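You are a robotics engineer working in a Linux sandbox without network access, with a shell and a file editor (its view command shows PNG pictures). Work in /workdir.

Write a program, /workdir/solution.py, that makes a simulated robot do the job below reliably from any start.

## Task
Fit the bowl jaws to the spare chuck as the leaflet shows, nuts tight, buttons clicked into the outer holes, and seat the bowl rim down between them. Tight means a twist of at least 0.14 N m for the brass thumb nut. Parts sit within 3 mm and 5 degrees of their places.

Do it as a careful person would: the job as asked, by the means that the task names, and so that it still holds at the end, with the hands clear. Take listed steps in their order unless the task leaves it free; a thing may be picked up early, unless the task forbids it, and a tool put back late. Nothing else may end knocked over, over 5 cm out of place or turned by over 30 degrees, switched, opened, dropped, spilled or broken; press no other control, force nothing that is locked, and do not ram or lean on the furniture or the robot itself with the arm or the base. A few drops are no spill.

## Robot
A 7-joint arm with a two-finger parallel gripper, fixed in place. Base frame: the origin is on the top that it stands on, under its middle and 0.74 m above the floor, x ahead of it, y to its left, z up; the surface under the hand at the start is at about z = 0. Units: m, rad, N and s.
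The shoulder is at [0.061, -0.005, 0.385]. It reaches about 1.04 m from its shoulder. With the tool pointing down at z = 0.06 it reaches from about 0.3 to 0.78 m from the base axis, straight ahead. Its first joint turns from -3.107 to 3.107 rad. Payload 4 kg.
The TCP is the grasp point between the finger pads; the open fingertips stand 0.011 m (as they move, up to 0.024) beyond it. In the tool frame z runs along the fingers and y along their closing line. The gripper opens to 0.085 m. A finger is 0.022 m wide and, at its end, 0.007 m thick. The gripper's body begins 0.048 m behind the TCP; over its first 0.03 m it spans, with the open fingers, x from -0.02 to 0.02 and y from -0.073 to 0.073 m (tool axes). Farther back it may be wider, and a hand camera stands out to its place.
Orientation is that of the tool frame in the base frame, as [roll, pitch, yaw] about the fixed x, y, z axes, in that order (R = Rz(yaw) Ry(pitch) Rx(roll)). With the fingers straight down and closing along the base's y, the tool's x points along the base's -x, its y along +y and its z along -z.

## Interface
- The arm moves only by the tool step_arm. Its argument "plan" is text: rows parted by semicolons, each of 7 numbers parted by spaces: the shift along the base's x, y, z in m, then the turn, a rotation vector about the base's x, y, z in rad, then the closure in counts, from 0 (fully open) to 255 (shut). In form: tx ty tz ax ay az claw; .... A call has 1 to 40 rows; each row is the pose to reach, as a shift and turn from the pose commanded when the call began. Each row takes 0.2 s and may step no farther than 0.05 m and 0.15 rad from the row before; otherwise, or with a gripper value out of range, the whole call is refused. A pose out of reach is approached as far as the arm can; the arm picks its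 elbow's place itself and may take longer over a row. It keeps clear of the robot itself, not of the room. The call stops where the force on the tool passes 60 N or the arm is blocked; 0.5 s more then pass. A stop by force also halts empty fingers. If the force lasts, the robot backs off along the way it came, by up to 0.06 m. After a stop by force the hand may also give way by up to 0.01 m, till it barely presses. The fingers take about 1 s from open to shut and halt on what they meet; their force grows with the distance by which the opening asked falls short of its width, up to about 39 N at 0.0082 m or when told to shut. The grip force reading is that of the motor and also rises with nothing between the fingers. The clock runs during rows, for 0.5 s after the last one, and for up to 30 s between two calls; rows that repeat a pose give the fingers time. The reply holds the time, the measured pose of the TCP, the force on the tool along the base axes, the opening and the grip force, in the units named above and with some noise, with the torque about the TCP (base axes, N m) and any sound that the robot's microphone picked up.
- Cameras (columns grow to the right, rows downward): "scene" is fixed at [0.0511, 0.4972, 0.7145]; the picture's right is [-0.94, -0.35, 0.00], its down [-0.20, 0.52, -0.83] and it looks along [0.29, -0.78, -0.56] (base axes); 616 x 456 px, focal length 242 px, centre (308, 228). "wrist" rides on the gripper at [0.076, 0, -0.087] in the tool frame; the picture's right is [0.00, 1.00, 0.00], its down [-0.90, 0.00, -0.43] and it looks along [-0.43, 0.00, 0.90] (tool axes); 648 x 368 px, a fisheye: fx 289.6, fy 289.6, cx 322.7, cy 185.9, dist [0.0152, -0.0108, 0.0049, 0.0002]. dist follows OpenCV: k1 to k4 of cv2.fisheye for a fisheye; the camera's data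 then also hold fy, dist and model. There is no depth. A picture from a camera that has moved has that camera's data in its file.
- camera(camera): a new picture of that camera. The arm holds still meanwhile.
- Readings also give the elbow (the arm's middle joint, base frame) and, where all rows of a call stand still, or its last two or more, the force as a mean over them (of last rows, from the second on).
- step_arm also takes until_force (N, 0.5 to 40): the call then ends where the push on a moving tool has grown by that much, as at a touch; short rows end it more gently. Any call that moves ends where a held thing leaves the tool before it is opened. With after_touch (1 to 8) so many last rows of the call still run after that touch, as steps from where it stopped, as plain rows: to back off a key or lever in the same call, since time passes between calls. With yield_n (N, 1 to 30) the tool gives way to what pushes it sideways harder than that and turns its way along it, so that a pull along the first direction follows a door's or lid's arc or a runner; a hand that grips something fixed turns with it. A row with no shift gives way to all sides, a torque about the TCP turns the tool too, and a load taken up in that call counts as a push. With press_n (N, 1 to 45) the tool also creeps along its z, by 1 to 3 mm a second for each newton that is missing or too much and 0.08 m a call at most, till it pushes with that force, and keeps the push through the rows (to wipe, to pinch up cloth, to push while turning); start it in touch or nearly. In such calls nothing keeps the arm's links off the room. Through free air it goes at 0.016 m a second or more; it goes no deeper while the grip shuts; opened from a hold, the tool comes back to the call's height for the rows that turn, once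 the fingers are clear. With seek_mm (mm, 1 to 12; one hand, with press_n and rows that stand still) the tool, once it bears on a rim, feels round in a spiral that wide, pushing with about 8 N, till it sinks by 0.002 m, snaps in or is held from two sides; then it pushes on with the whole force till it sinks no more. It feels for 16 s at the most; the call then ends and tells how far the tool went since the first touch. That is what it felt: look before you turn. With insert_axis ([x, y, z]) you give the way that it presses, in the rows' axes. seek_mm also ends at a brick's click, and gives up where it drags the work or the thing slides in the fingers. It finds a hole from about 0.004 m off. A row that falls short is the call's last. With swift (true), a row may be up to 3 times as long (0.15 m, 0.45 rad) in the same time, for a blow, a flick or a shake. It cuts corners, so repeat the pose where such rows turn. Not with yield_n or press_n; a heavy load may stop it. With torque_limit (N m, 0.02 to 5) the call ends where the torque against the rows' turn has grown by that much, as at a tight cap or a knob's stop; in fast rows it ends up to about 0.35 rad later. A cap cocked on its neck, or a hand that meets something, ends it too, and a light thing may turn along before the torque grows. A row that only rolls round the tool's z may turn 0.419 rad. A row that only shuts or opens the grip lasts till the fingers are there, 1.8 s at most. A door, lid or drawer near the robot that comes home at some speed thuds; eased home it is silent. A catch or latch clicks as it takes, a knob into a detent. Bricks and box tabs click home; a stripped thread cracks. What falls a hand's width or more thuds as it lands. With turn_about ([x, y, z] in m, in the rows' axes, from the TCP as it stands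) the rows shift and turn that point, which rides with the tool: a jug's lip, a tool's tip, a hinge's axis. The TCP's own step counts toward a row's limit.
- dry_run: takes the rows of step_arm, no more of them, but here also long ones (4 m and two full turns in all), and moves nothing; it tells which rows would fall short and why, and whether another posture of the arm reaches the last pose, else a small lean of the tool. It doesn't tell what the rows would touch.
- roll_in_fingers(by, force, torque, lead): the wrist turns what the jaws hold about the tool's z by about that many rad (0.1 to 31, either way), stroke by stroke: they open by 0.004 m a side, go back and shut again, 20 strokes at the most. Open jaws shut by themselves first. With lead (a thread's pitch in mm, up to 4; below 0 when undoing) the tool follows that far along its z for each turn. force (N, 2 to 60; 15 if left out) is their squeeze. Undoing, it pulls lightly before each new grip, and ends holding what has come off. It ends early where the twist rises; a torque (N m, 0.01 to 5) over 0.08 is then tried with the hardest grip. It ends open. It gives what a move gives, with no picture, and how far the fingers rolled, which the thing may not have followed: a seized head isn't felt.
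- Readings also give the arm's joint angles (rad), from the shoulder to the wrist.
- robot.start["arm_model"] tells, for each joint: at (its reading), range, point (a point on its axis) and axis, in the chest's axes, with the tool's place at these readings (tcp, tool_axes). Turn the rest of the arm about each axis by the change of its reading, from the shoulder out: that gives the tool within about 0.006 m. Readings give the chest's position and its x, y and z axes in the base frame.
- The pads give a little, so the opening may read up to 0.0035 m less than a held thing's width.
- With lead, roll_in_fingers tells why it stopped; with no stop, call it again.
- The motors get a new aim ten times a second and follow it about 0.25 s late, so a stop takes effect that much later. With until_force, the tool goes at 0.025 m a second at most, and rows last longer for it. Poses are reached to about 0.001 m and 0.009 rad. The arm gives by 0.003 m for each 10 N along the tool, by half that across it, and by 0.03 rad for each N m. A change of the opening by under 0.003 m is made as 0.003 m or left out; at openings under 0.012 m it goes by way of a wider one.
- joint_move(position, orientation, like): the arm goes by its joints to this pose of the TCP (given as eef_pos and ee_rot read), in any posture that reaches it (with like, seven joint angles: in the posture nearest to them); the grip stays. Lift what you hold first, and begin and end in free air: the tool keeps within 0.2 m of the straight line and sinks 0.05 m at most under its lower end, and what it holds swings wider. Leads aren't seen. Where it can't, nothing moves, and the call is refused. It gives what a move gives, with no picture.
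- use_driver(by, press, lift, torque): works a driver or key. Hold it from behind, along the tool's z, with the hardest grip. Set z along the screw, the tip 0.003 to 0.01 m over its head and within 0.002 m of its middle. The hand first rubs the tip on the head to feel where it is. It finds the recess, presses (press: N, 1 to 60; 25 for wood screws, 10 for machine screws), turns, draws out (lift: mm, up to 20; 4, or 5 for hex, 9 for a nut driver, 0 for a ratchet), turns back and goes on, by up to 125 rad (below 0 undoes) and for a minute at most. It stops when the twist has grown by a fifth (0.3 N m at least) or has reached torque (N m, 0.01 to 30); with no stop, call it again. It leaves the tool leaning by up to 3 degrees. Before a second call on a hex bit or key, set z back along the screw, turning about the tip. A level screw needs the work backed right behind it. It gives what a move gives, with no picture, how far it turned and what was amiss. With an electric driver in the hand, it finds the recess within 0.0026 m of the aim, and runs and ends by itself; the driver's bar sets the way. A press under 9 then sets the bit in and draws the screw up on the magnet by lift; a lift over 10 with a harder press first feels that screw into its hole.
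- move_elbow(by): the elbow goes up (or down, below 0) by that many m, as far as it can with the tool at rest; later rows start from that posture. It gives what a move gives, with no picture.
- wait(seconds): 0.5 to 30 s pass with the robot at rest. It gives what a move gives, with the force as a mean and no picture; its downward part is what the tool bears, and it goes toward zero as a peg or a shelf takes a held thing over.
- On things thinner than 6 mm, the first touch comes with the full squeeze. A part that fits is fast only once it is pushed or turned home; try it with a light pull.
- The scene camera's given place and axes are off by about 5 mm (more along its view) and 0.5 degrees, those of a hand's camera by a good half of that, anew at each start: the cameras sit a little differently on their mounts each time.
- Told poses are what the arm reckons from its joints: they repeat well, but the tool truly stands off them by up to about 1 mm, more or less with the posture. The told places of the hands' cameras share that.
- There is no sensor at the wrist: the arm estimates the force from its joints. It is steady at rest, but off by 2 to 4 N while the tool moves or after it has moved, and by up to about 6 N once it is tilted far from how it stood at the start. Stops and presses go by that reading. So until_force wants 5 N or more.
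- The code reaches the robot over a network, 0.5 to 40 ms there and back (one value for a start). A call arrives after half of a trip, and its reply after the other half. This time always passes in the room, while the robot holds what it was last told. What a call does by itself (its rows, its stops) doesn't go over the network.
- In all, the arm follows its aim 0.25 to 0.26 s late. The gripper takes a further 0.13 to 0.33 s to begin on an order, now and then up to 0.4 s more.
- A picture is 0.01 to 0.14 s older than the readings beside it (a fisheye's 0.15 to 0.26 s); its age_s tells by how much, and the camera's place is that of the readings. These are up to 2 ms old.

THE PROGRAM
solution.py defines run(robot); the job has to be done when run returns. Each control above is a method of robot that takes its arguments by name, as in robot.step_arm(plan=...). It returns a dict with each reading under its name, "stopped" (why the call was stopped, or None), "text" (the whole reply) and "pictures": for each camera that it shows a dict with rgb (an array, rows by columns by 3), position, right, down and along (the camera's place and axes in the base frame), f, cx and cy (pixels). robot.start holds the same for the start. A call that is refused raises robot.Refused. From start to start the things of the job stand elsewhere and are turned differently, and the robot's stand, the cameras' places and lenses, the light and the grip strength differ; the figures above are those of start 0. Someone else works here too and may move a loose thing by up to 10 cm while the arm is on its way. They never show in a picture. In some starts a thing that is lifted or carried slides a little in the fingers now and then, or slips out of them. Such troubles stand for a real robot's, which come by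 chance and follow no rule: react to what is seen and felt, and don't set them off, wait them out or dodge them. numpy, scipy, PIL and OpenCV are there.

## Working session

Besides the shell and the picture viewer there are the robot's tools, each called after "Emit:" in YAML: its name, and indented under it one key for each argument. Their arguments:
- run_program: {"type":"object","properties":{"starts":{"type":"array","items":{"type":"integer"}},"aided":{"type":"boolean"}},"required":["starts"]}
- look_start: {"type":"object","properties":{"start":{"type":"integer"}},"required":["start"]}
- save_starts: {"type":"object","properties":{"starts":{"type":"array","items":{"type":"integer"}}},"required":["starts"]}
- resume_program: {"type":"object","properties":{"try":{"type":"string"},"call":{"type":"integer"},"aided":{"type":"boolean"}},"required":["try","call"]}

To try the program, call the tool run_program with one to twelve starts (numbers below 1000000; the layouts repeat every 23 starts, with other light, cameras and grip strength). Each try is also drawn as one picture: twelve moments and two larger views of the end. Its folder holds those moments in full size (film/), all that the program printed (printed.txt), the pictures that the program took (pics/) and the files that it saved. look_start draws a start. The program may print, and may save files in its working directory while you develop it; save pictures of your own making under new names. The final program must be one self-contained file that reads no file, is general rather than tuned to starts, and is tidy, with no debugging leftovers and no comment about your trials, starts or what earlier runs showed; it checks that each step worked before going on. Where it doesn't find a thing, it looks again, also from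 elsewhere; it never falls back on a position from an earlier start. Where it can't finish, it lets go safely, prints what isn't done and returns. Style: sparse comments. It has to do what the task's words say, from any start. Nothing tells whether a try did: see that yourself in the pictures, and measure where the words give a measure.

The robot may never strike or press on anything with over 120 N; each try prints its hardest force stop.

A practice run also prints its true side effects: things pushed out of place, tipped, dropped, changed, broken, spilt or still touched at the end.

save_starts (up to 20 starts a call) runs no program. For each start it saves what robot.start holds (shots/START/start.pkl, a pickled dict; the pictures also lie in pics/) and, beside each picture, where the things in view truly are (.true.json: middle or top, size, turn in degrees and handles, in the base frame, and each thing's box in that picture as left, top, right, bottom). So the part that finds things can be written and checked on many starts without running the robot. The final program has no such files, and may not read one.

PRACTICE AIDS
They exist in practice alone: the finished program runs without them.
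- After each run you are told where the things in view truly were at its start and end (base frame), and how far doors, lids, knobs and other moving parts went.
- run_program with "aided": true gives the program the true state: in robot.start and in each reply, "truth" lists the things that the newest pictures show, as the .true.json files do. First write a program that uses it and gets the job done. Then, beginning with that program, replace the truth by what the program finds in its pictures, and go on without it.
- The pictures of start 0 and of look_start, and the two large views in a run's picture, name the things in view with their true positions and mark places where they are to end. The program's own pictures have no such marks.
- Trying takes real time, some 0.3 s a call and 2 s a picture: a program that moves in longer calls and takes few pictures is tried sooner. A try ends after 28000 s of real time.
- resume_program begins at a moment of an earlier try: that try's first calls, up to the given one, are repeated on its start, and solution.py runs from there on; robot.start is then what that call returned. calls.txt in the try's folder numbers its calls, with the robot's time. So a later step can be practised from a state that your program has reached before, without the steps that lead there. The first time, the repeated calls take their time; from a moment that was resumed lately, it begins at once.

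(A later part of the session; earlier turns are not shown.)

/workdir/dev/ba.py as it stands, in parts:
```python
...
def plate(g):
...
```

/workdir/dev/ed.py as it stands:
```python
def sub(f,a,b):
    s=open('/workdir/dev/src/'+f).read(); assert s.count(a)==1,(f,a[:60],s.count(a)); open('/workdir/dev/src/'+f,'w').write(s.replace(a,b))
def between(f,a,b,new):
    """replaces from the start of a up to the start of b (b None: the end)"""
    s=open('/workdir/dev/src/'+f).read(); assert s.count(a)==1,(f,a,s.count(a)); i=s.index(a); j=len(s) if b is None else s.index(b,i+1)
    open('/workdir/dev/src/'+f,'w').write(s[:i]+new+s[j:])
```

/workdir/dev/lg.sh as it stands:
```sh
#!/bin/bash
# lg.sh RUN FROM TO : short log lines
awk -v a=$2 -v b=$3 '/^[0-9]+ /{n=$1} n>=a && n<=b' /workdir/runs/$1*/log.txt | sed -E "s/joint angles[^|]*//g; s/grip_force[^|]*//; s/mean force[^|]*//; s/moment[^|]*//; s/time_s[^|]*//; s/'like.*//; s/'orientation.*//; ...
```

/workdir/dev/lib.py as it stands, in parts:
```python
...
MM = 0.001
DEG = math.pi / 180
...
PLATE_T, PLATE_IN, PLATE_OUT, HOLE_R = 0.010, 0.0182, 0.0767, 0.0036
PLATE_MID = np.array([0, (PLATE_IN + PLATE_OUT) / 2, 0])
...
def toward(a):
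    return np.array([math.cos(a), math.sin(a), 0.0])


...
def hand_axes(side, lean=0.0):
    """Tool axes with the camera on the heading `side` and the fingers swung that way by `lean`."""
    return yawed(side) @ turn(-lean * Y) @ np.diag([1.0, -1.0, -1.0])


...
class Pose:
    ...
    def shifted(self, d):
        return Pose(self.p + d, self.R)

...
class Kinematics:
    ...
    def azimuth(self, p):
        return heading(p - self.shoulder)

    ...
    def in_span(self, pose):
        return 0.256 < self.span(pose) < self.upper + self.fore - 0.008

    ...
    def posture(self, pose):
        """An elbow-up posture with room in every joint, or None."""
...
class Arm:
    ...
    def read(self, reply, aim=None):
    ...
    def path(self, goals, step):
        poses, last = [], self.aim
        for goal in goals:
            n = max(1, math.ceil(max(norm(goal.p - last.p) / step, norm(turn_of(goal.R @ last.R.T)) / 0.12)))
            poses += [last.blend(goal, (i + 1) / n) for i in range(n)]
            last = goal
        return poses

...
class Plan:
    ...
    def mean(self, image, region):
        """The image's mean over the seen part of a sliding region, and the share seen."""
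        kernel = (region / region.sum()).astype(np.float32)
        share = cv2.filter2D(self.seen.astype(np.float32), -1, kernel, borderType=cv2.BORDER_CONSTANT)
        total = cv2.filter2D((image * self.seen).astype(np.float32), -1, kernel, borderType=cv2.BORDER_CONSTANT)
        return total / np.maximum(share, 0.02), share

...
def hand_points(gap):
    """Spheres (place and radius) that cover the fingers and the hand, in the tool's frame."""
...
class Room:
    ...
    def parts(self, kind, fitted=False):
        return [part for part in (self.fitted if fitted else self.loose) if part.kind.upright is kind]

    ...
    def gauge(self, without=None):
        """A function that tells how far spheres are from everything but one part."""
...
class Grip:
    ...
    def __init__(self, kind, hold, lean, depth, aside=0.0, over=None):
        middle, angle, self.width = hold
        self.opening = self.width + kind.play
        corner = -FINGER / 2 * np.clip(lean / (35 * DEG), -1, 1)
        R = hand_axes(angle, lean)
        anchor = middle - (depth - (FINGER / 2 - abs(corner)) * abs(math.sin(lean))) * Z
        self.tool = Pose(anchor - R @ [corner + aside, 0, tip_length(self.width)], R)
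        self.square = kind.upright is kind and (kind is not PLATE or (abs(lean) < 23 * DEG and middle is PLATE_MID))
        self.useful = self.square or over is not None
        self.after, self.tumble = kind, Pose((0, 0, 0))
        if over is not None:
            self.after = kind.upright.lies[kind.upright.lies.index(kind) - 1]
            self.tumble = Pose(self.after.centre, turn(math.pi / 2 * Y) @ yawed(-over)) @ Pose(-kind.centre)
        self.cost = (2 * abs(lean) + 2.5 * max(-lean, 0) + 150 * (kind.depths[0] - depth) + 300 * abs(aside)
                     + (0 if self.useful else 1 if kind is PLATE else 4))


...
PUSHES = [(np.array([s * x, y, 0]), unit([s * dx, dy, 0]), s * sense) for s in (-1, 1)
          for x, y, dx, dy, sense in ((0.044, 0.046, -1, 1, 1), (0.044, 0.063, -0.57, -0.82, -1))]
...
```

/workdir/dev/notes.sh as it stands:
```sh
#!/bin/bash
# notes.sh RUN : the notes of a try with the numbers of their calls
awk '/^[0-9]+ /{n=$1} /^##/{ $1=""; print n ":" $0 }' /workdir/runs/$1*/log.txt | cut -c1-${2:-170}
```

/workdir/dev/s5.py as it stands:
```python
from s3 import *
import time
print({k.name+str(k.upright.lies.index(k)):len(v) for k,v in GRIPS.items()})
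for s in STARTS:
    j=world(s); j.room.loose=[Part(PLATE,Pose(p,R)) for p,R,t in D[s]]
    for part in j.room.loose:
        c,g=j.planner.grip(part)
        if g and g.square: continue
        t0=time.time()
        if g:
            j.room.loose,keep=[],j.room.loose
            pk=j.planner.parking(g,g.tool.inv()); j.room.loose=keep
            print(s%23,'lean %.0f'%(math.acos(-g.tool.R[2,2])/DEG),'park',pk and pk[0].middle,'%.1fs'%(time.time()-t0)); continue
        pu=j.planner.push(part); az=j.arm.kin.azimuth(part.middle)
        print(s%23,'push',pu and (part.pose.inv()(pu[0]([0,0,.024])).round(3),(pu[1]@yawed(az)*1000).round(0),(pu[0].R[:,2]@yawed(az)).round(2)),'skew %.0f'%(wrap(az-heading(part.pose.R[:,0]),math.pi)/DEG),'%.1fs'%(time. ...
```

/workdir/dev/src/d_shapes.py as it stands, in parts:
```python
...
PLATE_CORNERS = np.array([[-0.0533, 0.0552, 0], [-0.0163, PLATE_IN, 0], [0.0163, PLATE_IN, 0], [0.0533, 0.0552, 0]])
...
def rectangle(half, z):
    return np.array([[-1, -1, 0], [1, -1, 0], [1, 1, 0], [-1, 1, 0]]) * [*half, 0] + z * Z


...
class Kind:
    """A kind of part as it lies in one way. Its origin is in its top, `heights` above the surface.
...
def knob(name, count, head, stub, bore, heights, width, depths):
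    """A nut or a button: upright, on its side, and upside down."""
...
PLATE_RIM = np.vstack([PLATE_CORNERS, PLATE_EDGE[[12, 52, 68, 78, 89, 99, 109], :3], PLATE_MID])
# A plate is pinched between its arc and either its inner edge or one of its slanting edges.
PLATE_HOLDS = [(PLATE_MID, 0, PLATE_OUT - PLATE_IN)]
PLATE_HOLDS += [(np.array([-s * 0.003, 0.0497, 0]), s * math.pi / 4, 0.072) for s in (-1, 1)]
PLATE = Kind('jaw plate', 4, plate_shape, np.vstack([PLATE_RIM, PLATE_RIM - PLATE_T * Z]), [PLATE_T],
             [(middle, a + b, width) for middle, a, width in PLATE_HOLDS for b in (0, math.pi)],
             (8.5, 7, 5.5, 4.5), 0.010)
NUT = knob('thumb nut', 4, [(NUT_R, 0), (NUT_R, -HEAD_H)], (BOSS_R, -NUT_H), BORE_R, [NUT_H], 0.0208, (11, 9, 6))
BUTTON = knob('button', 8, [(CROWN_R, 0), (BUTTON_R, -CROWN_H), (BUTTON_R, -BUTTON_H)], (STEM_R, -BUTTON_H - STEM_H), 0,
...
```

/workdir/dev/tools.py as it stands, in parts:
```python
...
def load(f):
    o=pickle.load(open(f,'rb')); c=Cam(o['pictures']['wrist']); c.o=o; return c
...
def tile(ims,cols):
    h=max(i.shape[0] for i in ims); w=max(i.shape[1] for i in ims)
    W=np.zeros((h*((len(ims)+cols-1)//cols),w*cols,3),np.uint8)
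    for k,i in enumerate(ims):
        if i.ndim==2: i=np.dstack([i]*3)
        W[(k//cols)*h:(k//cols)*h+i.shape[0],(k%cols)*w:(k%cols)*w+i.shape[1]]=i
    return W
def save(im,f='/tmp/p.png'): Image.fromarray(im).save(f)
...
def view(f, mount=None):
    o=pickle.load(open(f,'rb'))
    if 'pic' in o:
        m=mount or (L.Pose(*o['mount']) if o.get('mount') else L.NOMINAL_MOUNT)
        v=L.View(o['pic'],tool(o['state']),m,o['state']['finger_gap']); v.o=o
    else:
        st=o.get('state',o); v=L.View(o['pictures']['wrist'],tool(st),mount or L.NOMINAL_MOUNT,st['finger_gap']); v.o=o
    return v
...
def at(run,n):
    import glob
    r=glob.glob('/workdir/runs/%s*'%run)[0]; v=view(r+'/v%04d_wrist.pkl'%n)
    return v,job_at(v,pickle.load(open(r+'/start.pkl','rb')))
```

```bash
cd /workdir/dev; ./notes.sh 025_start97 150 | sed -n 1,75p | grep -v -E 'sight|offer'; echo; ./notes.sh 025_start109 150 | sed -n 1,80p | grep -v -E 'sight|offer'; python3 - <<'E'
import pickle,glob
for r in ('025_start109',):
    last={}
    for f in sorted(glob.glob('/workdir/runs/%s/v0[0-2]*.pkl'%r)):
        t=pickle.load(open(f,'rb'))['truth']
        s=[(x['centre'],x['tilt'],x.get('turn', x.get('yaw'))) for x in t if x['name']=='jaw plate' and x['centre'][2]<0.06]
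        print(f[-14:-10],s)
    print(t[0])
E
```

```text
21: cal 0.9195 [0.5008 0.0735 0. ]
31: search [4, 4]
31: found [4, 4, 8, 1] True
38: located jaw plate [ 0.376 -0.0254 0.0283] 0.1016 -144.6749
38: grip 0.0585 0.0 0.0 True
48: feel 0.88 171 [-0.405 -0.4557 -0.0125] [ 0.2633 -0.2421 -0.1603] 0.0588
51: feel 0.92 170 [ 0.0632 -0.0013 -0.1052] [ 0.0051 -0.0215 0.0489] 0.0588
53: lower 0.5058 [ 0.3 -0.5 0.9]
57: confirm 0.90 0.95 200 [ 0.2451 -0.0768 0. ] 0.1831
66: Trying again: a jaw plate is not where it was.
76: grip 0.0585 0.0 0.0 True
86: feel 0.97 171 [ 0.3228 -0.1997 -0.8412] [ 0.1451 -0.4121 0.0772] 0.0588
89: feel 0.91 170 [-0.2714 -0.0206 0.2857] [-0.2844 0.0032 -0.0026] 0.0588
91: lower 0.6601 [-0.4 -0.8 0.4]
95: confirm 0.89 0.94 200 [ 0.1736 -0.0879 0. ] 0.3041
104: grip 0.0585 10.0 0.3491 True
117: feel 0.92 182 [ 0.3576 -0.4727 -0.4179] [ 0.0172 -0.1171 -0.023 ] 0.0588
120: feel 0.96 182 [ 0.0178 -0.0041 -0.0087] [ 0.0553 -0.1184 -0.0189] 0.0588
122: lower 0.7896 [-0.7 0.2 -0.6]
126: confirm 0.93 0.96 210 [0.3656 0.3877 0. ] 0.3808
133: located jaw plate [ 0.1791 -0.0778 0.0246] 28.0693 -104.6366
133: grip 0.072 55.0 3.3699 False
141: Trying again: the fingers did not take the jaw plate.
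148: search [1]
155: grip 0.072 20.0 1.6981 False
162: Trying again: the jaw plate slipped out of the fingers.
169: search [1]
176: grip 0.072 25.0 1.8727 False
183: Trying again: the jaw plate slipped out of the fingers.
190: search [1]
197: grip 0.072 30.0 2.0472 False
206: Trying again: the jaw plate slipped out of the fingers.
213: search [1]
220: located jaw plate [ 0.2078 -0.145 0.0287] 0.9157 -107.4864
220: grip 0.072 10.0 1.3491 False
232: park [ 0.3141 -0.2105 0.028 ] [-0.0478 0.1666 -0.9849]
239: parked [ 0.1109 -0.1009 1.2846] [-1.2 -1.4 -0.2]
248: located jaw plate [ 0.3139 -0.2096 0.0284] 0.4109 -119.2906
248: grip 0.0585 0.0 0.0 True
258: feel 0.99 170 [-0.1255 -0.2003 0.2561] [-0.2271 -0.0623 -0.1244] 0.0588
261: feel 0.96 170 [-0.0173 0.0021 0.0169] [-0.0161 0.0223 0.0145] 0.0588
263: lower 0.3331 [-0.4 -0.8 -0.3]
267: confirm 0.96 0.96 200 [ 0.2678 -0.0771 0. ] 0.2021
276: located thumb nut 0 0.6209 [0.0642 0.1257 0. ] [ 0.4675 -0.1563 0.032 ]
276: grip 0.0208 0.0 0.0 True
286: feel 0.84 64 [ 0. -0.2618 -0.052 ] [ 0. -0. 0.] 0.0208
289: feel 0.81 63 [-0. -0.2771 -0.1129] [-0. 0. -0.] 0.0208
291: lower 6.2999 [ 1.2 -0.5 0.7]
296: inspect thumb nut 0.72 92 [-0.0078 -0.0146 6.8688] 0.0
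298: roll False 16.232

21: cal 0.9378 [ 0.5443 -0.0374 0. ]
31: search [3, 4]
34: search [3, 4]
37: search [3, 4]
40: search [4, 4]
40: found [4, 4, 8, 1] True
47: grip 0.0585 0.0 0.0 True
57: feel 0.96 171 [-0.7321 0.126 -0.0739] [-0.0518 0.0506 0.0431] 0.0593
60: feel 0.97 171 [ 0.0809 -0.0211 -0.1309] [ 0.0351 0.0991 -0.0094] 0.0593
62: lower 0.3055 [0.2 0.3 0.9]
66: confirm 0.94 0.94 200 [0.1747 0.0191 0. ] 0.1499
75: located jaw plate [ 0.6602 -0.1778 0.0278] 0.0891 133.8261
75: grip 0.0585 0.0 0.0 True
85: feel 0.95 170 [ 0.068 -0.5928 -0.2077] [ 0.023 -0.1138 0.0682] 0.0589
88: feel 0.95 170 [ 0.029 -0.0006 -0.0118] [-0.0936 -0.0081 0.0093] 0.0589
90: lower 0.0048 [-1.4 -0.7 0.3]
94: confirm 0.95 0.95 200 [0.3608 0.2078 0. ] 0.1178
103: located jaw plate [ 0.635 -0.3865 0.0235] 24.2513 -7.4788
103: grip 0.0585 0.0 0.0 True
113: feel 0.93 171 [-0.8488 -0.2594 0.6243] [ 0.4003 -0.1955 0.0409] 0.0589
116: feel 0.98 171 [-0.0379 0.0051 0.0481] [-0.0717 -0.0385 0.0187] 0.0589
118: lower -0.2289 [-1.8 0.4 4.1]
122: confirm 0.96 0.97 201 [ 0.0746 -0.6199 0. ] 0.3364
131: located jaw plate [ 0.7832 -0.3502 0.0254] 36.5223 -138.6893
131: grip 0.072 60.0 3.3194 False
139: Trying again: the fingers did not take the jaw plate.
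146: search [1]
153: located jaw plate [ 0.7782 -0.3635 0.0227] 27.144 -136.1446
153: grip 0.072 55.0 3.1449 False
161: Trying again: the fingers did not take the jaw plate.
168: search [1]
175: located jaw plate [ 0.7732 -0.3703 0.0221] 25.7881 -138.7231
175: grip 0.072 50.0 2.7453 False
183: Trying again: the fingers did not take the jaw plate.
191: search [1]
198: grip 0.072 20.0 1.6981 False
204: Trying again: the fingers did not take the jaw plate.
211: search [1]
218: grip 0.072 25.0 1.8727 False
224: Trying again: the fingers did not take the jaw plate.
231: search [1]
238: grip 0.0585 30.0 2.0472 False
246: park [ 0.6315 -0.2783 0.028 ] [ 0.5004 0.0025 -0.8658]
249: parked [-0.4355 -0.6707 -0. ] [-1.3 0.2 -0.7]
258: grip 0.0585 0.0 0.0 True
268: feel 0.99 171 [-0.1713 -0.5319 1.013 ] [-0.3163 -0.3636 0.0806] 0.0589
271: feel 0.95 171 [ 0.114 0.0114 -0.1579] [0.1481 0.1356 0.0043] 0.0589
273: lower 0.0433 [-1.9 -0.6 0.8]
277: confirm 0.95 0.95 201 [0.6516 0.1513 0. ] 0.5435
286: located thumb nut 0 0.8587 [ 0.1546 -0.0042 0. ] [ 0.7037 -0.0957 0.032 ]
286: grip 0.0208 0.0 0.0 True
296: feel 0.84 62 [ 0. -0.1484 -0.9604] [ 0. -0. 0.] 0.0207
299: feel 0.74 62 [ 0. -0.2467 -0.9127] [ 0. -0. 0.] 0.0207
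301: lower 6.1003 [-1.2 -1.1 -0.3]
306: inspect thumb nut 0.83 92 [-0.0021 0.1665 6.4116] 0.0
0002 [([0.781, -0.348, 0.022], 37, -138.0), ([0.66, -0.178, 0.023], 0, 134.0), ([0.637, -0.385, 0.018], 24, -7.0), ([0.588, -0.248, 0.023], 0, 134.0)]
0006 [([0.781, -0.348, 0.022], 37, -138.0), ([0.66, -0.178, 0.023], 0, 134.0), ([0.637, -0.385, 0.018], 24, -7.0), ([0.588, -0.248, 0.023], 0, 134.0)]
0009 [([0.781, -0.348, 0.022], 37, -138.0), ([0.66, -0.178, 0.023], 0, 134.0), ([0.637, -0.385, 0.018], 24, -7.0), ([0.588, -0.248, 0.023], 0, 134.0)]
0012 [([0.781, -0.348, 0.022], 37, -138.0), ([0.66, -0.178, 0.023], 0, 134.0), ([0.637, -0.385, 0.018], 24, -7.0), ([0.588, -0.248, 0.023], 0, 134.0)]
0015 [([0.781, -0.348, 0.022], 37, -138.0), ([0.66, -0.178, 0.023], 0, 134.0), ([0.637, -0.385, 0.018], 24, -7.0), ([0.588, -0.248, 0.023], 0, 134.0)]
0018 [([0.781, -0.348, 0.022], 37, -138.0), ([0.66, -0.178, 0.023], 0, 134.0), ([0.637, -0.385, 0.018], 24, -7.0), ([0.588, -0.248, 0.023], 0, 134.0)]
0021 [([0.781, -0.348, 0.022], 37, -138.0), ([0.66, -0.178, 0.023], 0, 134.0), ([0.637, -0.385, 0.018], 24, -7.0), ([0.588, -0.248, 0.023], 0, 134.0)]
0024 [([0.781, -0.348, 0.022], 37, -138.0), ([0.66, -0.178, 0.023], 0, 134.0), ([0.637, -0.385, 0.018], 24, -7.0), ([0.588, -0.248, 0.023], 0, 134.0)]
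0027 [([0.781, -0.348, 0.022], 37, -138.0), ([0.66, -0.178, 0.023], 0, 134.0), ([0.637, -0.385, 0.018], 24, -7.0), ([0.588, -0.248, 0.023], 0, 134.0)]
0031 [([0.781, -0.348, 0.022], 37, -138.0), ([0.66, -0.178, 0.023], 0, 134.0), ([0.637, -0.385, 0.018], 24, -7.0), ([0.588, -0.248, 0.023], 0, 134.0)]
0034 [([0.781, -0.348, 0.022], 37, -138.0), ([0.66, -0.178, 0.023], 0, 134.0), ([0.637, -0.385, 0.018], 24, -7.0), ([0.588, -0.248, 0.023], 0, 134.0)]
0037 [([0.781, -0.348, 0.022], 37, -138.0), ([0.66, -0.178, 0.023], 0, 134.0), ([0.637, -0.385, 0.018], 24, -7.0), ([0.588, -0.248, 0.023], 0, 134.0)]
0040 [([0.781, -0.348, 0.022], 37, -138.0), ([0.66, -0.178, 0.023], 0, 134.0), ([0.637, -0.385, 0.018], 24, -7.0), ([0.588, -0.248, 0.023], 0, 134.0)]
0044 [([0.781, -0.348, 0.022], 37, -138.0), ([0.66, -0.178, 0.023], 0, 134.0), ([0.637, -0.385, 0.018], 24, -7.0), ([0.588, -0.248, 0.023], 0, 134.0)]
0047 [([0.781, -0.348, 0.022], 37, -138.0), ([0.66, -0.178, 0.023], 0, 134.0), ([0.637, -0.385, 0.018], 24, -7.0), ([0.588, -0.248, 0.023], 0, 134.0)]
0057 [([0.781, -0.348, 0.022], 37, -138.0), ([0.66, -0.178, 0.023], 0, 134.0), ([0.637, -0.385, 0.018], 24, -7.0)]
0060 [([0.781, -0.348, 0.022], 37, -138.0), ([0.66, -0.178, 0.023], 0, 134.0), ([0.637, -0.385, 0.018], 24, -7.0)]
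0066 [([0.781, -0.348, 0.022], 37, -138.0), ([0.66, -0.178, 0.023], 0, 134.0), ([0.637, -0.385, 0.018], 24, -7.0)]
0072 [([0.781, -0.348, 0.022], 37, -138.0), ([0.66, -0.178, 0.023], 0, 134.0), ([0.637, -0.385, 0.018], 24, -7.0)]
0075 [([0.781, -0.348, 0.022], 37, -138.0), ([0.66, -0.178, 0.023], 0, 134.0), ([0.637, -0.385, 0.018], 24, -7.0)]
0085 [([0.781, -0.348, 0.022], 37, -138.0), ([0.636, -0.385, 0.018], 24, -7.0)]
0088 [([0.781, -0.348, 0.022], 37, -138.0), ([0.636, -0.385, 0.018], 24, -7.0)]
0094 [([0.781, -0.348, 0.022], 37, -138.0), ([0.636, -0.385, 0.018], 24, -7.0)]
0100 [([0.781, -0.348, 0.022], 37, -138.0), ([0.636, -0.385, 0.018], 24, -7.0)]
0103 [([0.781, -0.348, 0.022], 37, -138.0), ([0.636, -0.385, 0.018], 24, -7.0)]
0113 [([0.781, -0.348, 0.022], 37, -138.0)]
0116 [([0.781, -0.348, 0.022], 37, -138.0)]
0122 [([0.781, -0.348, 0.022], 37, -138.0)]
0128 [([0.781, -0.348, 0.022], 37, -138.0)]
0131 [([0.781, -0.348, 0.022], 37, -138.0)]
0146 [([0.777, -0.362, 0.018], 28, -136.0)]
0150 [([0.777, -0.362, 0.018], 28, -136.0)]
0153 [([0.777, -0.362, 0.018], 28, -136.0)]
0168 [([0.772, -0.369, 0.018], 26, -139.0)]
0172 [([0.772, -0.369, 0.018], 26, -139.0)]
0175 [([0.772, -0.369, 0.018], 26, -139.0)]
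0191 [([0.769, -0.396, 0.005], 180, 178.0)]
0195 [([0.769, -0.396, 0.005], 180, 178.0)]
0198 [([0.769, -0.396, 0.005], 180, 178.0)]
0211 [([0.799, -0.384, 0.005], 180, 176.0)]
0215 [([0.799, -0.384, 0.005], 180, 176.0)]
0218 [([0.799, -0.384, 0.005], 180, 176.0)]
0231 [([0.821, -0.382, 0.005], 180, 174.0)]
0235 [([0.821, -0.382, 0.005], 180, 174.0)]
0238 [([0.821, -0.382, 0.005], 180, 174.0)]
0255 [([0.632, -0.279, 0.023], 180, -180.0)]
0258 [([0.632, -0.279, 0.023], 180, -180.0)]
0268 []
0271 []
0277 []
0283 []
0286 []
0296 []
0299 []
{'name': 'spare chuck', 'centre': [0.544, -0.037, 0.051], 'size': [0.14, 0.14, 0.102], 'yaw': 138.0, 'tilt': 0, 'foot_top_z': [0.0, 0.102]}
```

```bash
cd /workdir/dev; ./lg.sh 025_start97 137 140 260; ./lg.sh 025_start97 157 162 260;  ./lg.sh 025_start97 179 183 260; ./lg.sh 025_start97 202 206 260; ./lg.sh 025_start97 226 232 260; echo;  ./lg.sh 025_start109 136 139 260; ./lg.sh 025_start109 180 183 260; ./lg.sh 025_start109 201 204 260; python3 - <<'E'
import pickle,glob
for r in ('025_start97',):
    for f in sorted(glob.glob('/workdir/runs/%s/v0[12]*.pkl'%r))[4:18]:
        t=pickle.load(open(f,'rb'))['truth']
        s=[(x['centre'],x['tilt'],x.get('turn', x.get('yaw'))) for x in t if x['name']=='jaw plate' and x['centre'][2]<0.06]
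        print(f[-14:-10],s)
E
```

```text
137 joint_move {'position': [0.1720, -0.0595, 0.0685], -> p: [0.1723, -0.0594, 0.068] ee_rot: [-2.414, -0.778, -3.121] F: [-0.4, -2.6, -0.4] g: 0.0824 
138 step_arm {'rows': (3, ' 0 0 0 0 0 0 9')} -> p: [0.1721, -0.0595, 0.0683] ee_rot: [-2.416, -0.777, -3.119] F: [-0.3, -2.6, -0.3] g: 0.0824 
139 step_arm {'rows': (4, ' 0.0037 -0.0048 -0.0114 0 0 0 9')} -> p: [0.1756, -0.0648, 0.0569] ee_rot: [-2.416, -0.777, -3.119] F: [1.0, -1.8, 0.2] g: 0.0824 
140 step_arm {'until_force': 8, 'rows': (6, ' 0.0064 -0.0081 -0.0194 0 0 0 9')} -> p: [0.1819, -0.0722, 0.0375] ee_rot: [-2.416, -0.779, -3.121] F: [-0.1, -3.0, -0.3] g: 0.0824 
157 joint_move {'position': [0.1900, -0.1165, 0.0730], -> p: [0.1897, -0.1166, 0.073] ee_rot: [-3.138, -0.349, 2.051] F: [0.2, -0.7, 0.6] g: 0.0824 
158 step_arm {'rows': (3, ' 0 0 0 0 0 0 9')} -> p: [0.1899, -0.1167, 0.0731] ee_rot: [-3.14, -0.347, 2.052] F: [0.2, -0.7, 0.5] g: 0.0824 
159 step_arm {'rows': (4, ' 0 0 -0.0130 0 0 0 9')} -> p: [0.1899, -0.1167, 0.0604] ee_rot: [-3.14, -0.347, 2.052] F: [-0.8, -1.2, 0.7] g: 0.0824 
160 step_arm {'until_force': 8, 'rows': (6, ' 0 0 -0.0220 0 0 0 9')} -> p: [0.1897, -0.1166, 0.038] ee_rot: [-3.138, -0.349, 2.052] F: [1.3, -0.8, 0.2] g: 0.0824 
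161 step_arm {'rows': (3, ' 0 0 0 0 0 0 255')} -> p: [0.1902, -0.1177, 0.0415] ee_rot: [3.133, -0.353, 2.049] F: [-0.5, -3.4, 9.8] g: 0.0699 
162 step_arm {'rows': (6, ' 0 0 0.0120 0 0 0 255')} -> p: [0.1904, -0.1161, 0.0544] ee_rot: [-3.141, -0.341, 2.047] F: [1.2, -0.2, 3.3] g: 0.0096 stopped in row 6: the held thing left the tool
## Trying again: the jaw plate slipped out of the fingers.
179 step_arm {'rows': (3, ' 0 0 0 0 0 0 9')} -> p: [0.193, -0.1104, 0.0735] ee_rot: [-3.14, -0.433, 2.066] F: [0.5, -1.1, 0.7] g: 0.0824 
180 step_arm {'rows': (4, ' 0 0 -0.0130 0 0 0 9')} -> p: [0.1933, -0.1106, 0.0606] ee_rot: [-3.14, -0.433, 2.066] F: [-0.4, -0.5, 1.7] g: 0.0824 
181 step_arm {'until_force': 8, 'rows': (6, ' 0 0 -0.0220 0 0 0 9')} -> p: [0.1941, -0.1106, 0.0386] ee_rot: [-3.14, -0.433, 2.065] F: [-0.9, 0.4, 0.1] g: 0.0824 
182 step_arm {'rows': (3, ' 0 0 0 0 0 0 255')} -> p: [0.1937, -0.1115, 0.041] ee_rot: [3.129, -0.433, 2.07] F: [-1.6, -3.2, 7.9] g: 0.0699 
183 step_arm {'rows': (5, ' 0 0 0.0120 0 0 0 255')} -> p: [0.1937, -0.1106, 0.0546] ee_rot: [-3.142, -0.433, 2.065] F: [1.5, -0.9, 11.4] g: 0.0148 stopped in row 4: the held thing left the tool
## Trying again: the jaw plate slipped out of the fingers.
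202 step_arm {'rows': (3, ' 0 0 0 0 0 0 9')} -> p: [0.1956, -0.1083, 0.0736] ee_rot: [3.14, -0.52, -2.62] F: [2.3, -1.5, 0.1] g: 0.082 
203 step_arm {'rows': (4, ' 0 0 -0.0130 0 0 0 9')} -> p: [0.1955, -0.1082, 0.0606] ee_rot: [-3.141, -0.522, -2.62] F: [0.4, -1.9, -0.4] g: 0.082 
204 step_arm {'until_force': 8, 'rows': (6, ' 0 0 -0.0220 0 0 0 9')} -> p: [0.1957, -0.1084, 0.0385] ee_rot: [3.14, -0.522, -2.62] F: [1.2, -1.8, 0.5] g: 0.082 
205 step_arm {'rows': (3, ' 0 0 0 0 0 0 255')} -> p: [0.1964, -0.1083, 0.0412] ee_rot: [-3.132, -0.525, -2.62] F: [1.2, 1.7, 8.5] g: 0.0699 
206 step_arm {'rows': (5, ' 0 0 0.0120 0 0 0 255')} -> p: [0.1957, -0.1081, 0.0541] ee_rot: [-3.142, -0.52, -2.615] F: [-0.1, -1.6, 0.9] g: 0.0 stopped in row 5: the held thing left the tool
## Trying again: the jaw plate slipped out of the fingers.
226 step_arm {'rows': (4, ' -0.0001 -0.0000 -0.0130 0 0 0 9')} -> p: [0.2107, -0.1422, 0.0595] ee_rot: [-3.122, -0.175, 2.046] F: [0.3, -0.9, 0.7] g: 0.0824 
227 step_arm {'until_force': 8, 'rows': (6, ' -0.0003 -0.0001 -0.0220 0 0 0 9')} -> p: [0.211, -0.1432, 0.0377] ee_rot: [-3.122, -0.175, 2.046] F: [0.2, -0.2, 0.4] g: 0.0824 
228 step_arm {'rows': (2, ' -0.0001 0.0005 -0.0000 0 0 0 9')} -> p: [0.2107, -0.1417, 0.0377] ee_rot: [-3.122, -0.175, 2.046] F: [0.3, -0.8, 0.5] g: 0.0824 
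229 step_arm {'rows': (2, ' 0.0000 -0.0005 -0.0000 0 0 0 9')} -> p: [0.2108, -0.1418, 0.0377] ee_rot: [-3.122, -0.175, 2.046] F: [0.3, -0.8, 0.4] g: 0.0824 
230 step_arm {'rows': (3, ' 0 0 0 0 0 0 255')} -> p: [0.2107, -0.1424, 0.0378] ee_rot: [-3.122, -0.175, 2.046] F: [1.8, -2.0, 1.5] g: 0.0732 
231 step_arm {'rows': (6, ' 0.0001 0.0000 0.0120 0 0 0 255')} -> p: [0.2114, -0.143, 0.0493] ee_rot: [-3.122, -0.175, 2.046] F: [0.0, -2.2, -1.7] g: 0.0732 
232 step_arm {'rows': (5, ' 0 0 0.0250 0 0 0 255')} -> p: [0.211, -0.1422, 0.0743] ee_rot: [-3.122, -0.175, 2.046] F: [1.2, -0.8, -1.4] g: 0.0732 
## park [ 0.3141 -0.2105 0.028 ] [-0.0478 0.1666 -0.9849]

136 step_arm {'rows': (3, ' 0 0 0 0 0 0 9')} -> p: [0.7939, -0.3734, 0.0641] ee_rot: [-2.673, -0.492, -0.417] F: [-0.8, -0.3, -1.0] g: 0.0823 
137 step_arm {'rows': (4, ' -0.0053 0.0055 -0.0104 0 0 0 9')} -> p: [0.7876, -0.3675, 0.054] ee_rot: [-2.673, -0.492, -0.417] F: [-0.7, -0.6, -1.2] g: 0.0823 
138 step_arm {'until_force': 8, 'rows': (6, ' -0.0090 0.0094 -0.0176 0 0 0 9')} -> p: [0.779, -0.3586, 0.0364] ee_rot: [-2.674, -0.494, -0.417] F: [-1.3, -0.7, -0.7] g: 0.0823 
139 step_arm {'rows': (3, ' 0 0 0 0 0 0 255')} -> p: [0.7822, -0.3626, 0.0459] ee_rot: [-2.676, -0.513, -0.422] F: [-1.1, -1.0, -1.2] g: 0.0086 stopped in row 1: the held thing left the tool
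## Trying again: the fingers did not take the jaw plate.
180 step_arm {'rows': (3, ' 0 0 0 0 0 0 9')} -> p: [0.7808, -0.3879, 0.0633] ee_rot: [-2.801, -0.501, -0.292] F: [-1.4, -0.4, -2.5] g: 0.0823 
181 step_arm {'rows': (4, ' -0.0039 0.0040 -0.0117 0 0 0 9')} -> p: [0.7772, -0.3842, 0.0514] ee_rot: [-2.801, -0.501, -0.292] F: [-0.9, -0.7, -2.1] g: 0.0823 
182 step_arm {'until_force': 8, 'rows': (6, ' -0.0066 0.0069 -0.0198 0 0 0 9')} -> p: [0.7707, -0.3771, 0.0324] ee_rot: [-2.801, -0.501, -0.292] F: [-1.3, -1.3, -0.9] g: 0.0823 
183 step_arm {'rows': (3, ' 0 0 0 0 0 0 255')} -> p: [0.7702, -0.3773, 0.0316] ee_rot: [-2.799, -0.499, -0.288] F: [0.0, -1.6, -0.7] g: 0.0101 stopped in row 2: the held thing left the tool
## Trying again: the fingers did not take the jaw plate.
201 step_arm {'rows': (3, ' 0 0 0 0 0 0 9')} -> p: [0.773, -0.3935, 0.0551] ee_rot: [3.141, -0.347, -0.824] F: [-2.5, -1.9, -0.9] g: 0.0819 
202 step_arm {'rows': (4, ' 0 0 -0.0130 0 0 0 9')} -> p: [0.7734, -0.3939, 0.0422] ee_rot: [3.141, -0.345, -0.824] F: [-2.9, -0.6, -1.3] g: 0.0819 
203 step_arm {'until_force': 8, 'rows': (6, ' 0 0 -0.0220 0 0 0 9')} -> p: [0.7735, -0.3938, 0.0199] ee_rot: [3.141, -0.347, -0.824] F: [-2.8, 0.0, -2.2] g: 0.0819 
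204 step_arm {'rows': (3, ' 0 0 0 0 0 0 255')} -> p: [0.7777, -0.3973, 0.0363] ee_rot: [-3.136, -0.363, -0.824] F: [-1.6, 0.3, -1.1] g: 0.0 stopped in row 1: the held thing left the tool
## Trying again: the fingers did not take the jaw plate.
0126 [([0.18, -0.08, 0.02], 29, -104.0)]
0130 [([0.18, -0.08, 0.02], 29, -104.0)]
0133 [([0.18, -0.08, 0.02], 29, -104.0)]
0148 [([0.187, -0.119, 0.023], 0, -107.0)]
0152 [([0.187, -0.119, 0.023], 0, -107.0)]
0155 [([0.187, -0.119, 0.023], 0, -107.0)]
0169 [([0.19, -0.113, 0.023], 0, -106.0)]
0173 [([0.19, -0.113, 0.023], 0, -106.0)]
0176 [([0.19, -0.113, 0.023], 0, -106.0)]
0190 [([0.194, -0.104, 0.023], 0, -105.0)]
0194 [([0.194, -0.104, 0.023], 0, -105.0)]
0197 [([0.194, -0.104, 0.023], 0, -105.0)]
0213 [([0.208, -0.145, 0.023], 0, -107.0)]
0217 [([0.208, -0.145, 0.023], 0, -107.0)]
```

```bash
cd /workdir/dev; python3 - <<'E'
from ed import *
between('d_shapes.py',"# A plate is pinched between","NUT = knob(","""PLATE = Kind('jaw plate', 4, plate_shape, np.vstack([PLATE_RIM, PLATE_RIM - PLATE_T * Z]), [PLATE_T],
             [(PLATE_MID, a, PLATE_OUT - PLATE_IN) for a in (0, math.pi)], (8.5, 7, 5.5, 4.5), 0.010)
""")
sub('g_plan.py',"(kind is not PLATE or (abs(lean) < 23 * DEG and middle is PLATE_MID))","(kind is not PLATE or abs(lean) < 23 * DEG)")
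E
./build.sh; python3 s5.py; cat > s7.py <<'E'
from tools import *
from lib import *
v,j=at('024_start74',136); pl=j.planner; plate=j.room.parts(PLATE)[0]
print(plate.pose.R, plate.pose(PLATE_CORNERS), plate.pose([0,PLATE_OUT,0]))
for h,b in j.room.boards.items(): print(b(rectangle(h,0.018)))
out = toward(pl.kin.azimuth(plate.middle))
beside, clear_of_all, spheres = j.room.gauge(plate), j.room.gauge(), hand_points(0.0)
normal=plate.pose.R[:,2]
for point,way0,sense in PUSHES:
    res=[]
    for side, lean in itertools.product(range(0, 360, 15), range(-20, 71, 10)):
            R, way = hand_axes(side * DEG, lean * DEG), plate.pose.R @ way0
            overhang = -R[:, 2] @ way + 0.25 * abs(R[:, 1] @ way)
            tips = spheres[spheres[:, 3] == 0, :3] @ R.T
            lowest = np.min(tips @ normal)
            tips = tips[tips @ normal < lowest + 7 * MM]
            front = tips[tips @ way > np.max(tips @ way) - 2 * MM].mean(0)
            start = Pose(plate.pose(point) - front + normal * (front @ normal - lowest - 7 * MM) - 8 * MM * way, R)
            if pl.kin.posture(start) is None: continue
            res.append((round(overhang,2),side,lean,round(clear_of_all(start,spheres)*1000,1),round(beside(start,spheres)*1000,1),round(beside(start.shifted(0.038*way),spheres)*1000,1),pl.kin.in_span(start.shifted(.038*way)),round(clear_of_all(start.shifted(0.035*normal),spheres)*1000,1)))
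    print(point,way.round(2)); print(*[tuple(map(float,r)) for r in sorted(r for r in res if r[4]>0)[:6]],sep='\n')
E
python3 s7.py
```

```text
{'jaw plate0': 160, 'thumb nut0': 1176, 'thumb nut1': 188, 'thumb nut2': 1344, 'button0': 816, 'button1': 188, 'button2': 1344, 'bowl0': 816}
0 push (array([-0.049,  0.034,  0.002]), array([ 4., 38.,  2.]), array([ 0.23,  0.25, -0.94])) skew -44 0.8s
5 push None skew 72 0.1s
9 push (array([0.047, 0.034, 0.003]), array([ -1., -38.,  -2.]), array([ 0.37, -0.33, -0.87])) skew 49 0.6s
12 lean 35 park [ 0.5859 -0.2481  0.028 ] 0.2s
13 lean 35 park [0.396  0.0097 0.028 ] 0.2s
15 push (array([-0.058,  0.042,  0.003]), array([ -8., -35., -11.]), array([ 0.38, -0.32, -0.87])) skew -38 0.6s
17 push (array([-0.055,  0.043,  0.004]), array([  9., -34., -15.]), array([ 0.41, -0.28, -0.87])) skew -68 0.5s
19 lean 25 park [ 0.5784 -0.1636  0.028 ] 0.1s
20 push (array([0.053, 0.065, 0.002]), array([ 20., -30., -12.]), array([ 0.42, -0.28, -0.87])) skew -70 0.6s
22 push (array([-0.061,  0.043,  0.004]), array([-14., -24.,  -9.]), array([ 0.38, -0.33, -0.87])) skew -21 0.7s
[[-0.2414  0.9233 -0.2989]
 [-0.9178 -0.1171  0.3793]
 [ 0.3152  0.3658  0.8757]] [[ 0.1992 -0.0296  0.0109]
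 [ 0.1561 -0.0592  0.0091]
 [ 0.1482 -0.0892  0.0193]
 [ 0.1735 -0.1274  0.0445]] [ 0.2062 -0.081   0.0356]
[[0.6574 0.0621 0.018 ]
 [0.826  0.1874 0.018 ]
 [0.6708 0.396  0.018 ]
 [0.5023 0.2707 0.018 ]]
[[ 0.3615  0.0531  0.018 ]
 [ 0.1483 -0.1126  0.018 ]
 [ 0.3079 -0.3179  0.018 ]
 [ 0.521  -0.1521  0.018 ]]
[-0.044  0.046  0.   ] [ 0.48 -0.73  0.48]

[-0.044  0.063  0.   ] [-0.9  -0.43 -0.12]
(-0.9, 210.0, 60.0, 4.8, 4.8, 3.9, 1.0, 20.6)
(-0.86, 195.0, 60.0, 2.2, 2.2, 1.3, 1.0, 20.9)
(-0.84, 225.0, 70.0, 0.6, 0.6, -0.7, 1.0, 18.9)
(-0.82, 210.0, 50.0, 4.8, 9.5, 6.9, 1.0, 27.8)
(-0.79, 225.0, 60.0, 5.4, 8.6, 4.7, 1.0, 28.0)
(-0.78, 195.0, 50.0, 5.2, 8.6, 7.3, 1.0, 28.0)
[0.044 0.046 0.   ] [0.82 0.57 0.04]
(-0.73, 60.0, 70.0, 0.1, 0.1, -4.2, 1.0, -11.6)
(-0.54, 75.0, 70.0, 1.7, 1.7, 3.2, 1.0, -9.2)
(-0.48, 75.0, 60.0, 2.2, 2.2, 4.7, 1.0, -9.0)
(-0.31, 90.0, 70.0, 4.8, 4.8, 14.1, 1.0, -5.6)
(-0.27, 90.0, 60.0, 5.1, 5.1, 14.1, 1.0, -5.3)
(-0.2, 90.0, 50.0, 4.3, 4.3, 13.6, 1.0, -6.2)
[0.044 0.063 0.   ] [-0.62  0.62 -0.48]
(-1.0, 135.0, 60.0, 8.0, 24.5, 6.3, 1.0, 28.0)
(-0.99, 135.0, 70.0, 8.2, 20.9, 2.6, 1.0, 30.8)
(-0.98, 135.0, 50.0, 6.6, 24.8, 6.5, 1.0, 28.0)
(-0.93, 135.0, 40.0, 5.3, 25.0, 6.8, 1.0, 27.7)
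(-0.92, 120.0, 60.0, 7.4, 24.8, 6.5, 1.0, 28.0)
(-0.92, 150.0, 60.0, 7.2, 25.6, 7.4, 1.0, 28.0)
```

```bash
cd /workdir/dev; cat > /tmp/a.py <<'E'
import sys; sys.path.insert(0,'/workdir/dev')
from tools import *
ims=[]
for n in (47,258,60,271):
    v=view('/workdir/runs/025_start109/v%04d_wrist.pkl'%n); ims.append(cv2.resize(v.rgb[60:330,170:480],None,fx=2,fy=2,interpolation=cv2.INTER_CUBIC))
save(tile(ims,2))
E
python3 /tmp/a.py; ./notes.sh 025_start109 120 | awk -F: '$1>300' | grep -v -E 'sight|offer|grip' | sed -n '1,16p;50,75p;$p'
```

```text
301: lower 6.1003 [-1.2 -1.1 -0.3]
306: inspect thumb nut 0.83 92 [-0.0021 0.1665 6.4116] 0.0
308: roll False 16.057
314: inspect thumb nut 0.80 92 [-0.0009 0.1695 3.779 ] 0.0
316: roll False 16.057
322: inspect thumb nut 0.82 92 [-0.0036 0.1273 1.5007] 0.0
324: roll True 5.515
326: roll True 0.017
332: inspect thumb nut 0.77 92 [0.0033 0.0955 0.7008] 0.0
339: located thumb nut 0 0.8315 [ 0.035 -0.0891 0. ] [ 0.7437 -0.1406 0.032 ]
349: feel 0.83 60 [ 0. -0.2222 0.3691] [-0. 0. 0.] 0.0203
352: feel 0.88 60 [-0. -0.1872 0.4827] [-0. 0. 0.] 0.0203
354: lower 7.8015 [-2.3 0.7 -0.4]
359: inspect thumb nut 0.84 92 [-0.0039 0.0295 6.4547] 0.0
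361: roll False 16.232
367: inspect thumb nut 0.79 92 [0.0027 0.0517 3.786 ] 0.0
523: pushed -0.9997 0 [-1. -0.1 24.3]
528: inspect button 0.93 72 [-0.4309 -0.0546 -0.9358] 1.6706
550: pushed 2.3636 0 [-4.9 -0.2 52.2]
555: inspect button 0.92 72 [-0.2712 0.2373 -1.3336] 1.2502
564: located button 0 0.9375 [ 0.1625 -0.1345 -0. ] [0.4253 0.146 0.034 ]
574: feel 0.93 41 [ 0. -0.2057 -0.2958] [0. 0. 0.] 0.016
577: feel 0.86 42 [ 0. -0.2652 -0.3167] [0. 0. 0.] 0.016
579: lower -0.0994 [-3. -0.4 5.3]
588: pushed -0.5994 0 [-1.4 0.2 25.2]
593: inspect button 0.82 73 [0.2009 0.6881 0.2857] 2.3095
615: pushed 2.4636 0 [-4.3 -1.1 53.6]
620: inspect button 0.90 72 [-0.1956 0.461 -0.6475] 1.5144
629: located button 0 0.9861 [ 0.0457 -0.0195 0. ] [0.4213 0.0757 0.034 ]
640: feel 0.93 41 [ 0. -0.3014 -0.2896] [0. 0. 0.] 0.016
643: feel 0.80 41 [ 0. -0.3571 -0.2323] [0. 0. 0.] 0.016
645: lower 7.6999 [-2.7 1. 1.1]
659: pushed 1.7999 3 [-2.8 0.5 21.8]
664: inspect button 0.86 72 [-0.5614 0.2857 -0.4384] 2.3392
673: located button 0 0.9236 [ 0.0436 -0.0936 -0. ] [0.3586 0.2206 0.034 ]
682: feel 0.95 41 [ 0. -0.3003 -0.5382] [0. 0. 0.] 0.016
685: feel 0.90 41 [-0. -0.2314 -0.6158] [0. 0. 0.] 0.016
687: lower 6.3001 [-2.5 0.7 0.6]
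697: pushed 2.0001 3 [-0.6 -0.2 14.9]
702: inspect button 0.94 72 [-0.0586 0.3864 -0.0018] 1.1427
711: located button 0 0.9167 [ 0.1272 -0.1446 0. ] [0.3919 0.1833 0.034 ]
722: feel 0.86 42 [ 0. -0.2466 -0.213 ] [0. 0. 0.] 0.016
889: The jaws are fitted and the bowl is seated.
```

View /tmp/p.png

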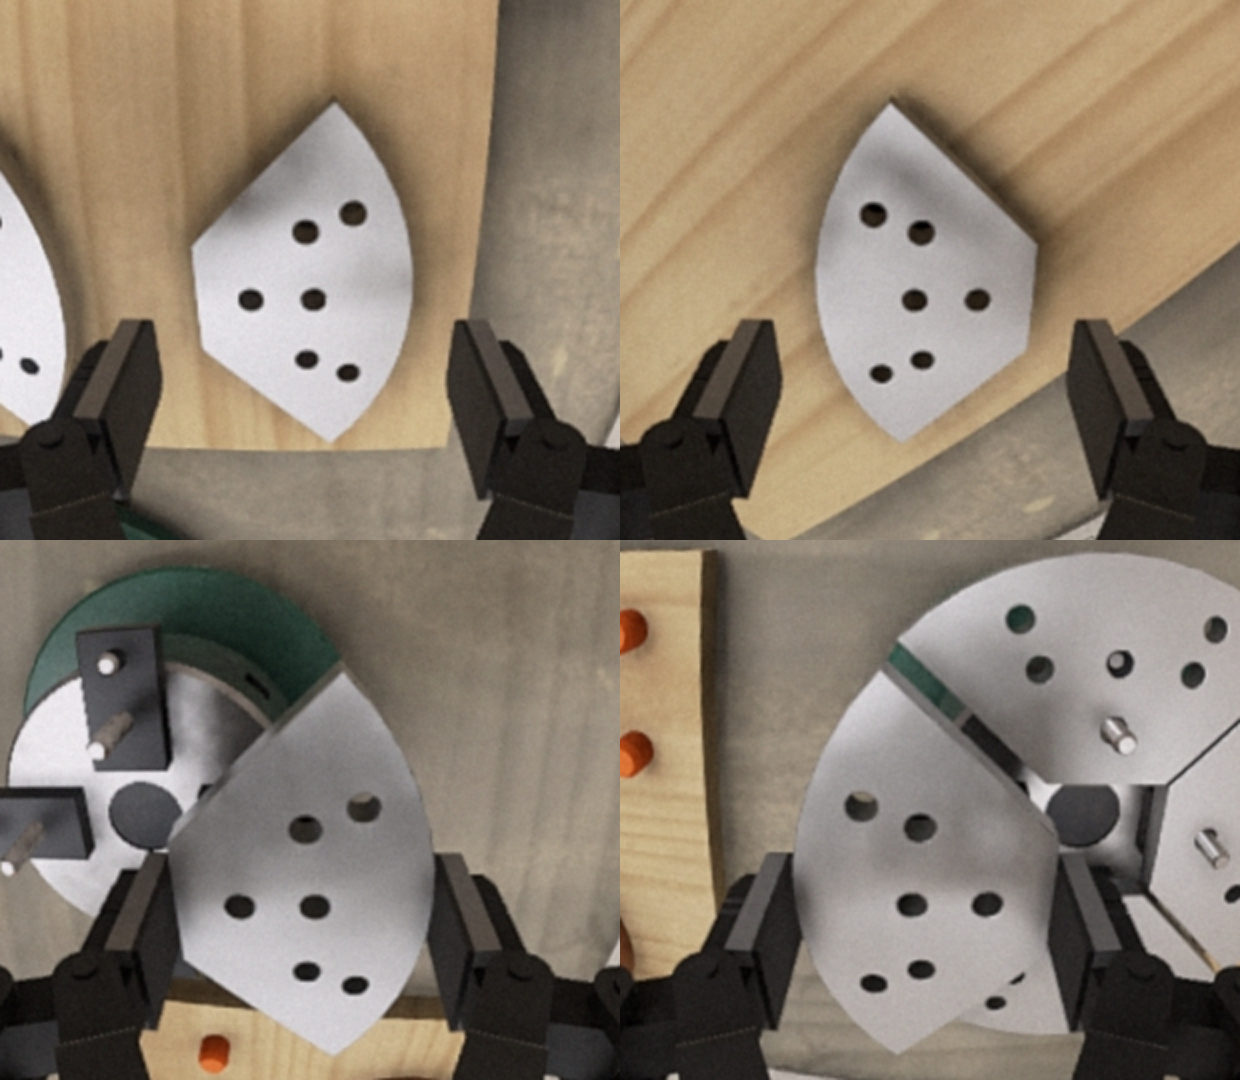

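```bash
cd /workdir/dev; ./notes.sh 025_start109 120 | grep -E 'lower|pushed' | awk -F: '$1>490' | tr '\n' ';'; echo; python3 - <<'E'
import pickle,glob,os,re
for n in (528,593,664):
    o=pickle.load(open('/workdir/runs/025_start109/v%04d_wrist.pkl'%n,'rb'))
    print(n,o['state']['eef_pos'],[(x['centre'],x['tilt']) for x in o['truth'] if x['name']=='jaw plate'])
tot=0
for r in sorted(glob.glob('/workdir/runs/*')):
    lg=r+'/log.txt'
    if not os.path.exists(lg): continue
    t=open(lg).read()
    sl=[m.start() for m in re.finditer(r'## .*plate slipped|## .*lost.*plate',t)]
    fs=sorted(glob.glob(r+'/v*_wrist.pkl'))
    if not fs: continue
    fl=False
    for f in fs[::2]:
        tr=pickle.load(open(f,'rb')).get('truth') or []
        if any(x['name']=='jaw plate' and x.get('tilt',0)>100 for x in tr): fl=True;break
    if sl or fl: print(os.path.basename(r),len(sl),'left' ,t.count('left the tool'),'FLIP' if fl else '')
E
```

```text
513: lower 0.2003 [-2.8 -0.5 4.3];523: pushed -0.9997 0 [-1. -0.1 24.3];550: pushed 2.3636 0 [-4.9 -0.2 52.2];579: lower -0.0994 [-3. -0.4 5.3];588: pushed -0.5994 0 [-1.4 0.2 25.2];615: pushed 2.4636 0 [-4.3 -1.1 53.6];645: lower 7.6999 [-2.7 1. 1.1];659: pushed 1.7999 3 [-2.8 0.5 21.8];687: lower 6.3001 [-2.5 0.7 0.6];697: pushed 2.0001 3 [-0.6 -0.2 14.9];727: lower 6.8001 [-2.4 -0.3 2.1];738: pushed 1.9001 3 [-1.1 -0.2 14. ];768: lower 5.9998 [-2.8 1.3 -0.4];776: pushed 2.5998 3 [-2.4 0.9 12.5];806: lower 7.9316 [-2.8 -0.8 1.1];817: pushed 2.8316 3 [-1.7 1. 15.8];847: lower 6.9 [-4. -0.5 1.8];858: pushed 2.1 3 [-1.6 -0.3 17.1];885: lower 0.2995 [-1.7 -0.1 4.4];
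528 [0.5175, 0.0209, 0.1343] [([0.51, -0.006, 0.085], 180), ([0.58, -0.069, 0.085], 0), ([0.576, -0.003, 0.085], 0), ([0.513, -0.073, 0.085], 0)]
593 [0.4842, -0.0156, 0.135] [([0.51, -0.006, 0.085], 180), ([0.58, -0.069, 0.085], 0), ([0.576, -0.003, 0.085], 0), ([0.513, -0.073, 0.085], 0)]
664 [0.6021, -0.0094, 0.1365] [([0.51, -0.006, 0.085], 180), ([0.58, -0.069, 0.085], 0), ([0.576, -0.003, 0.085], 0), ([0.513, -0.073, 0.085], 0)]
022_start49 1 left 2 
022_start50 1 left 1 
022_start53 1 left 1 
022_start54 2 left 3 
024_start74 1 left 1 
025_start109 0 left 5 FLIP
025_start97 3 left 4 
```

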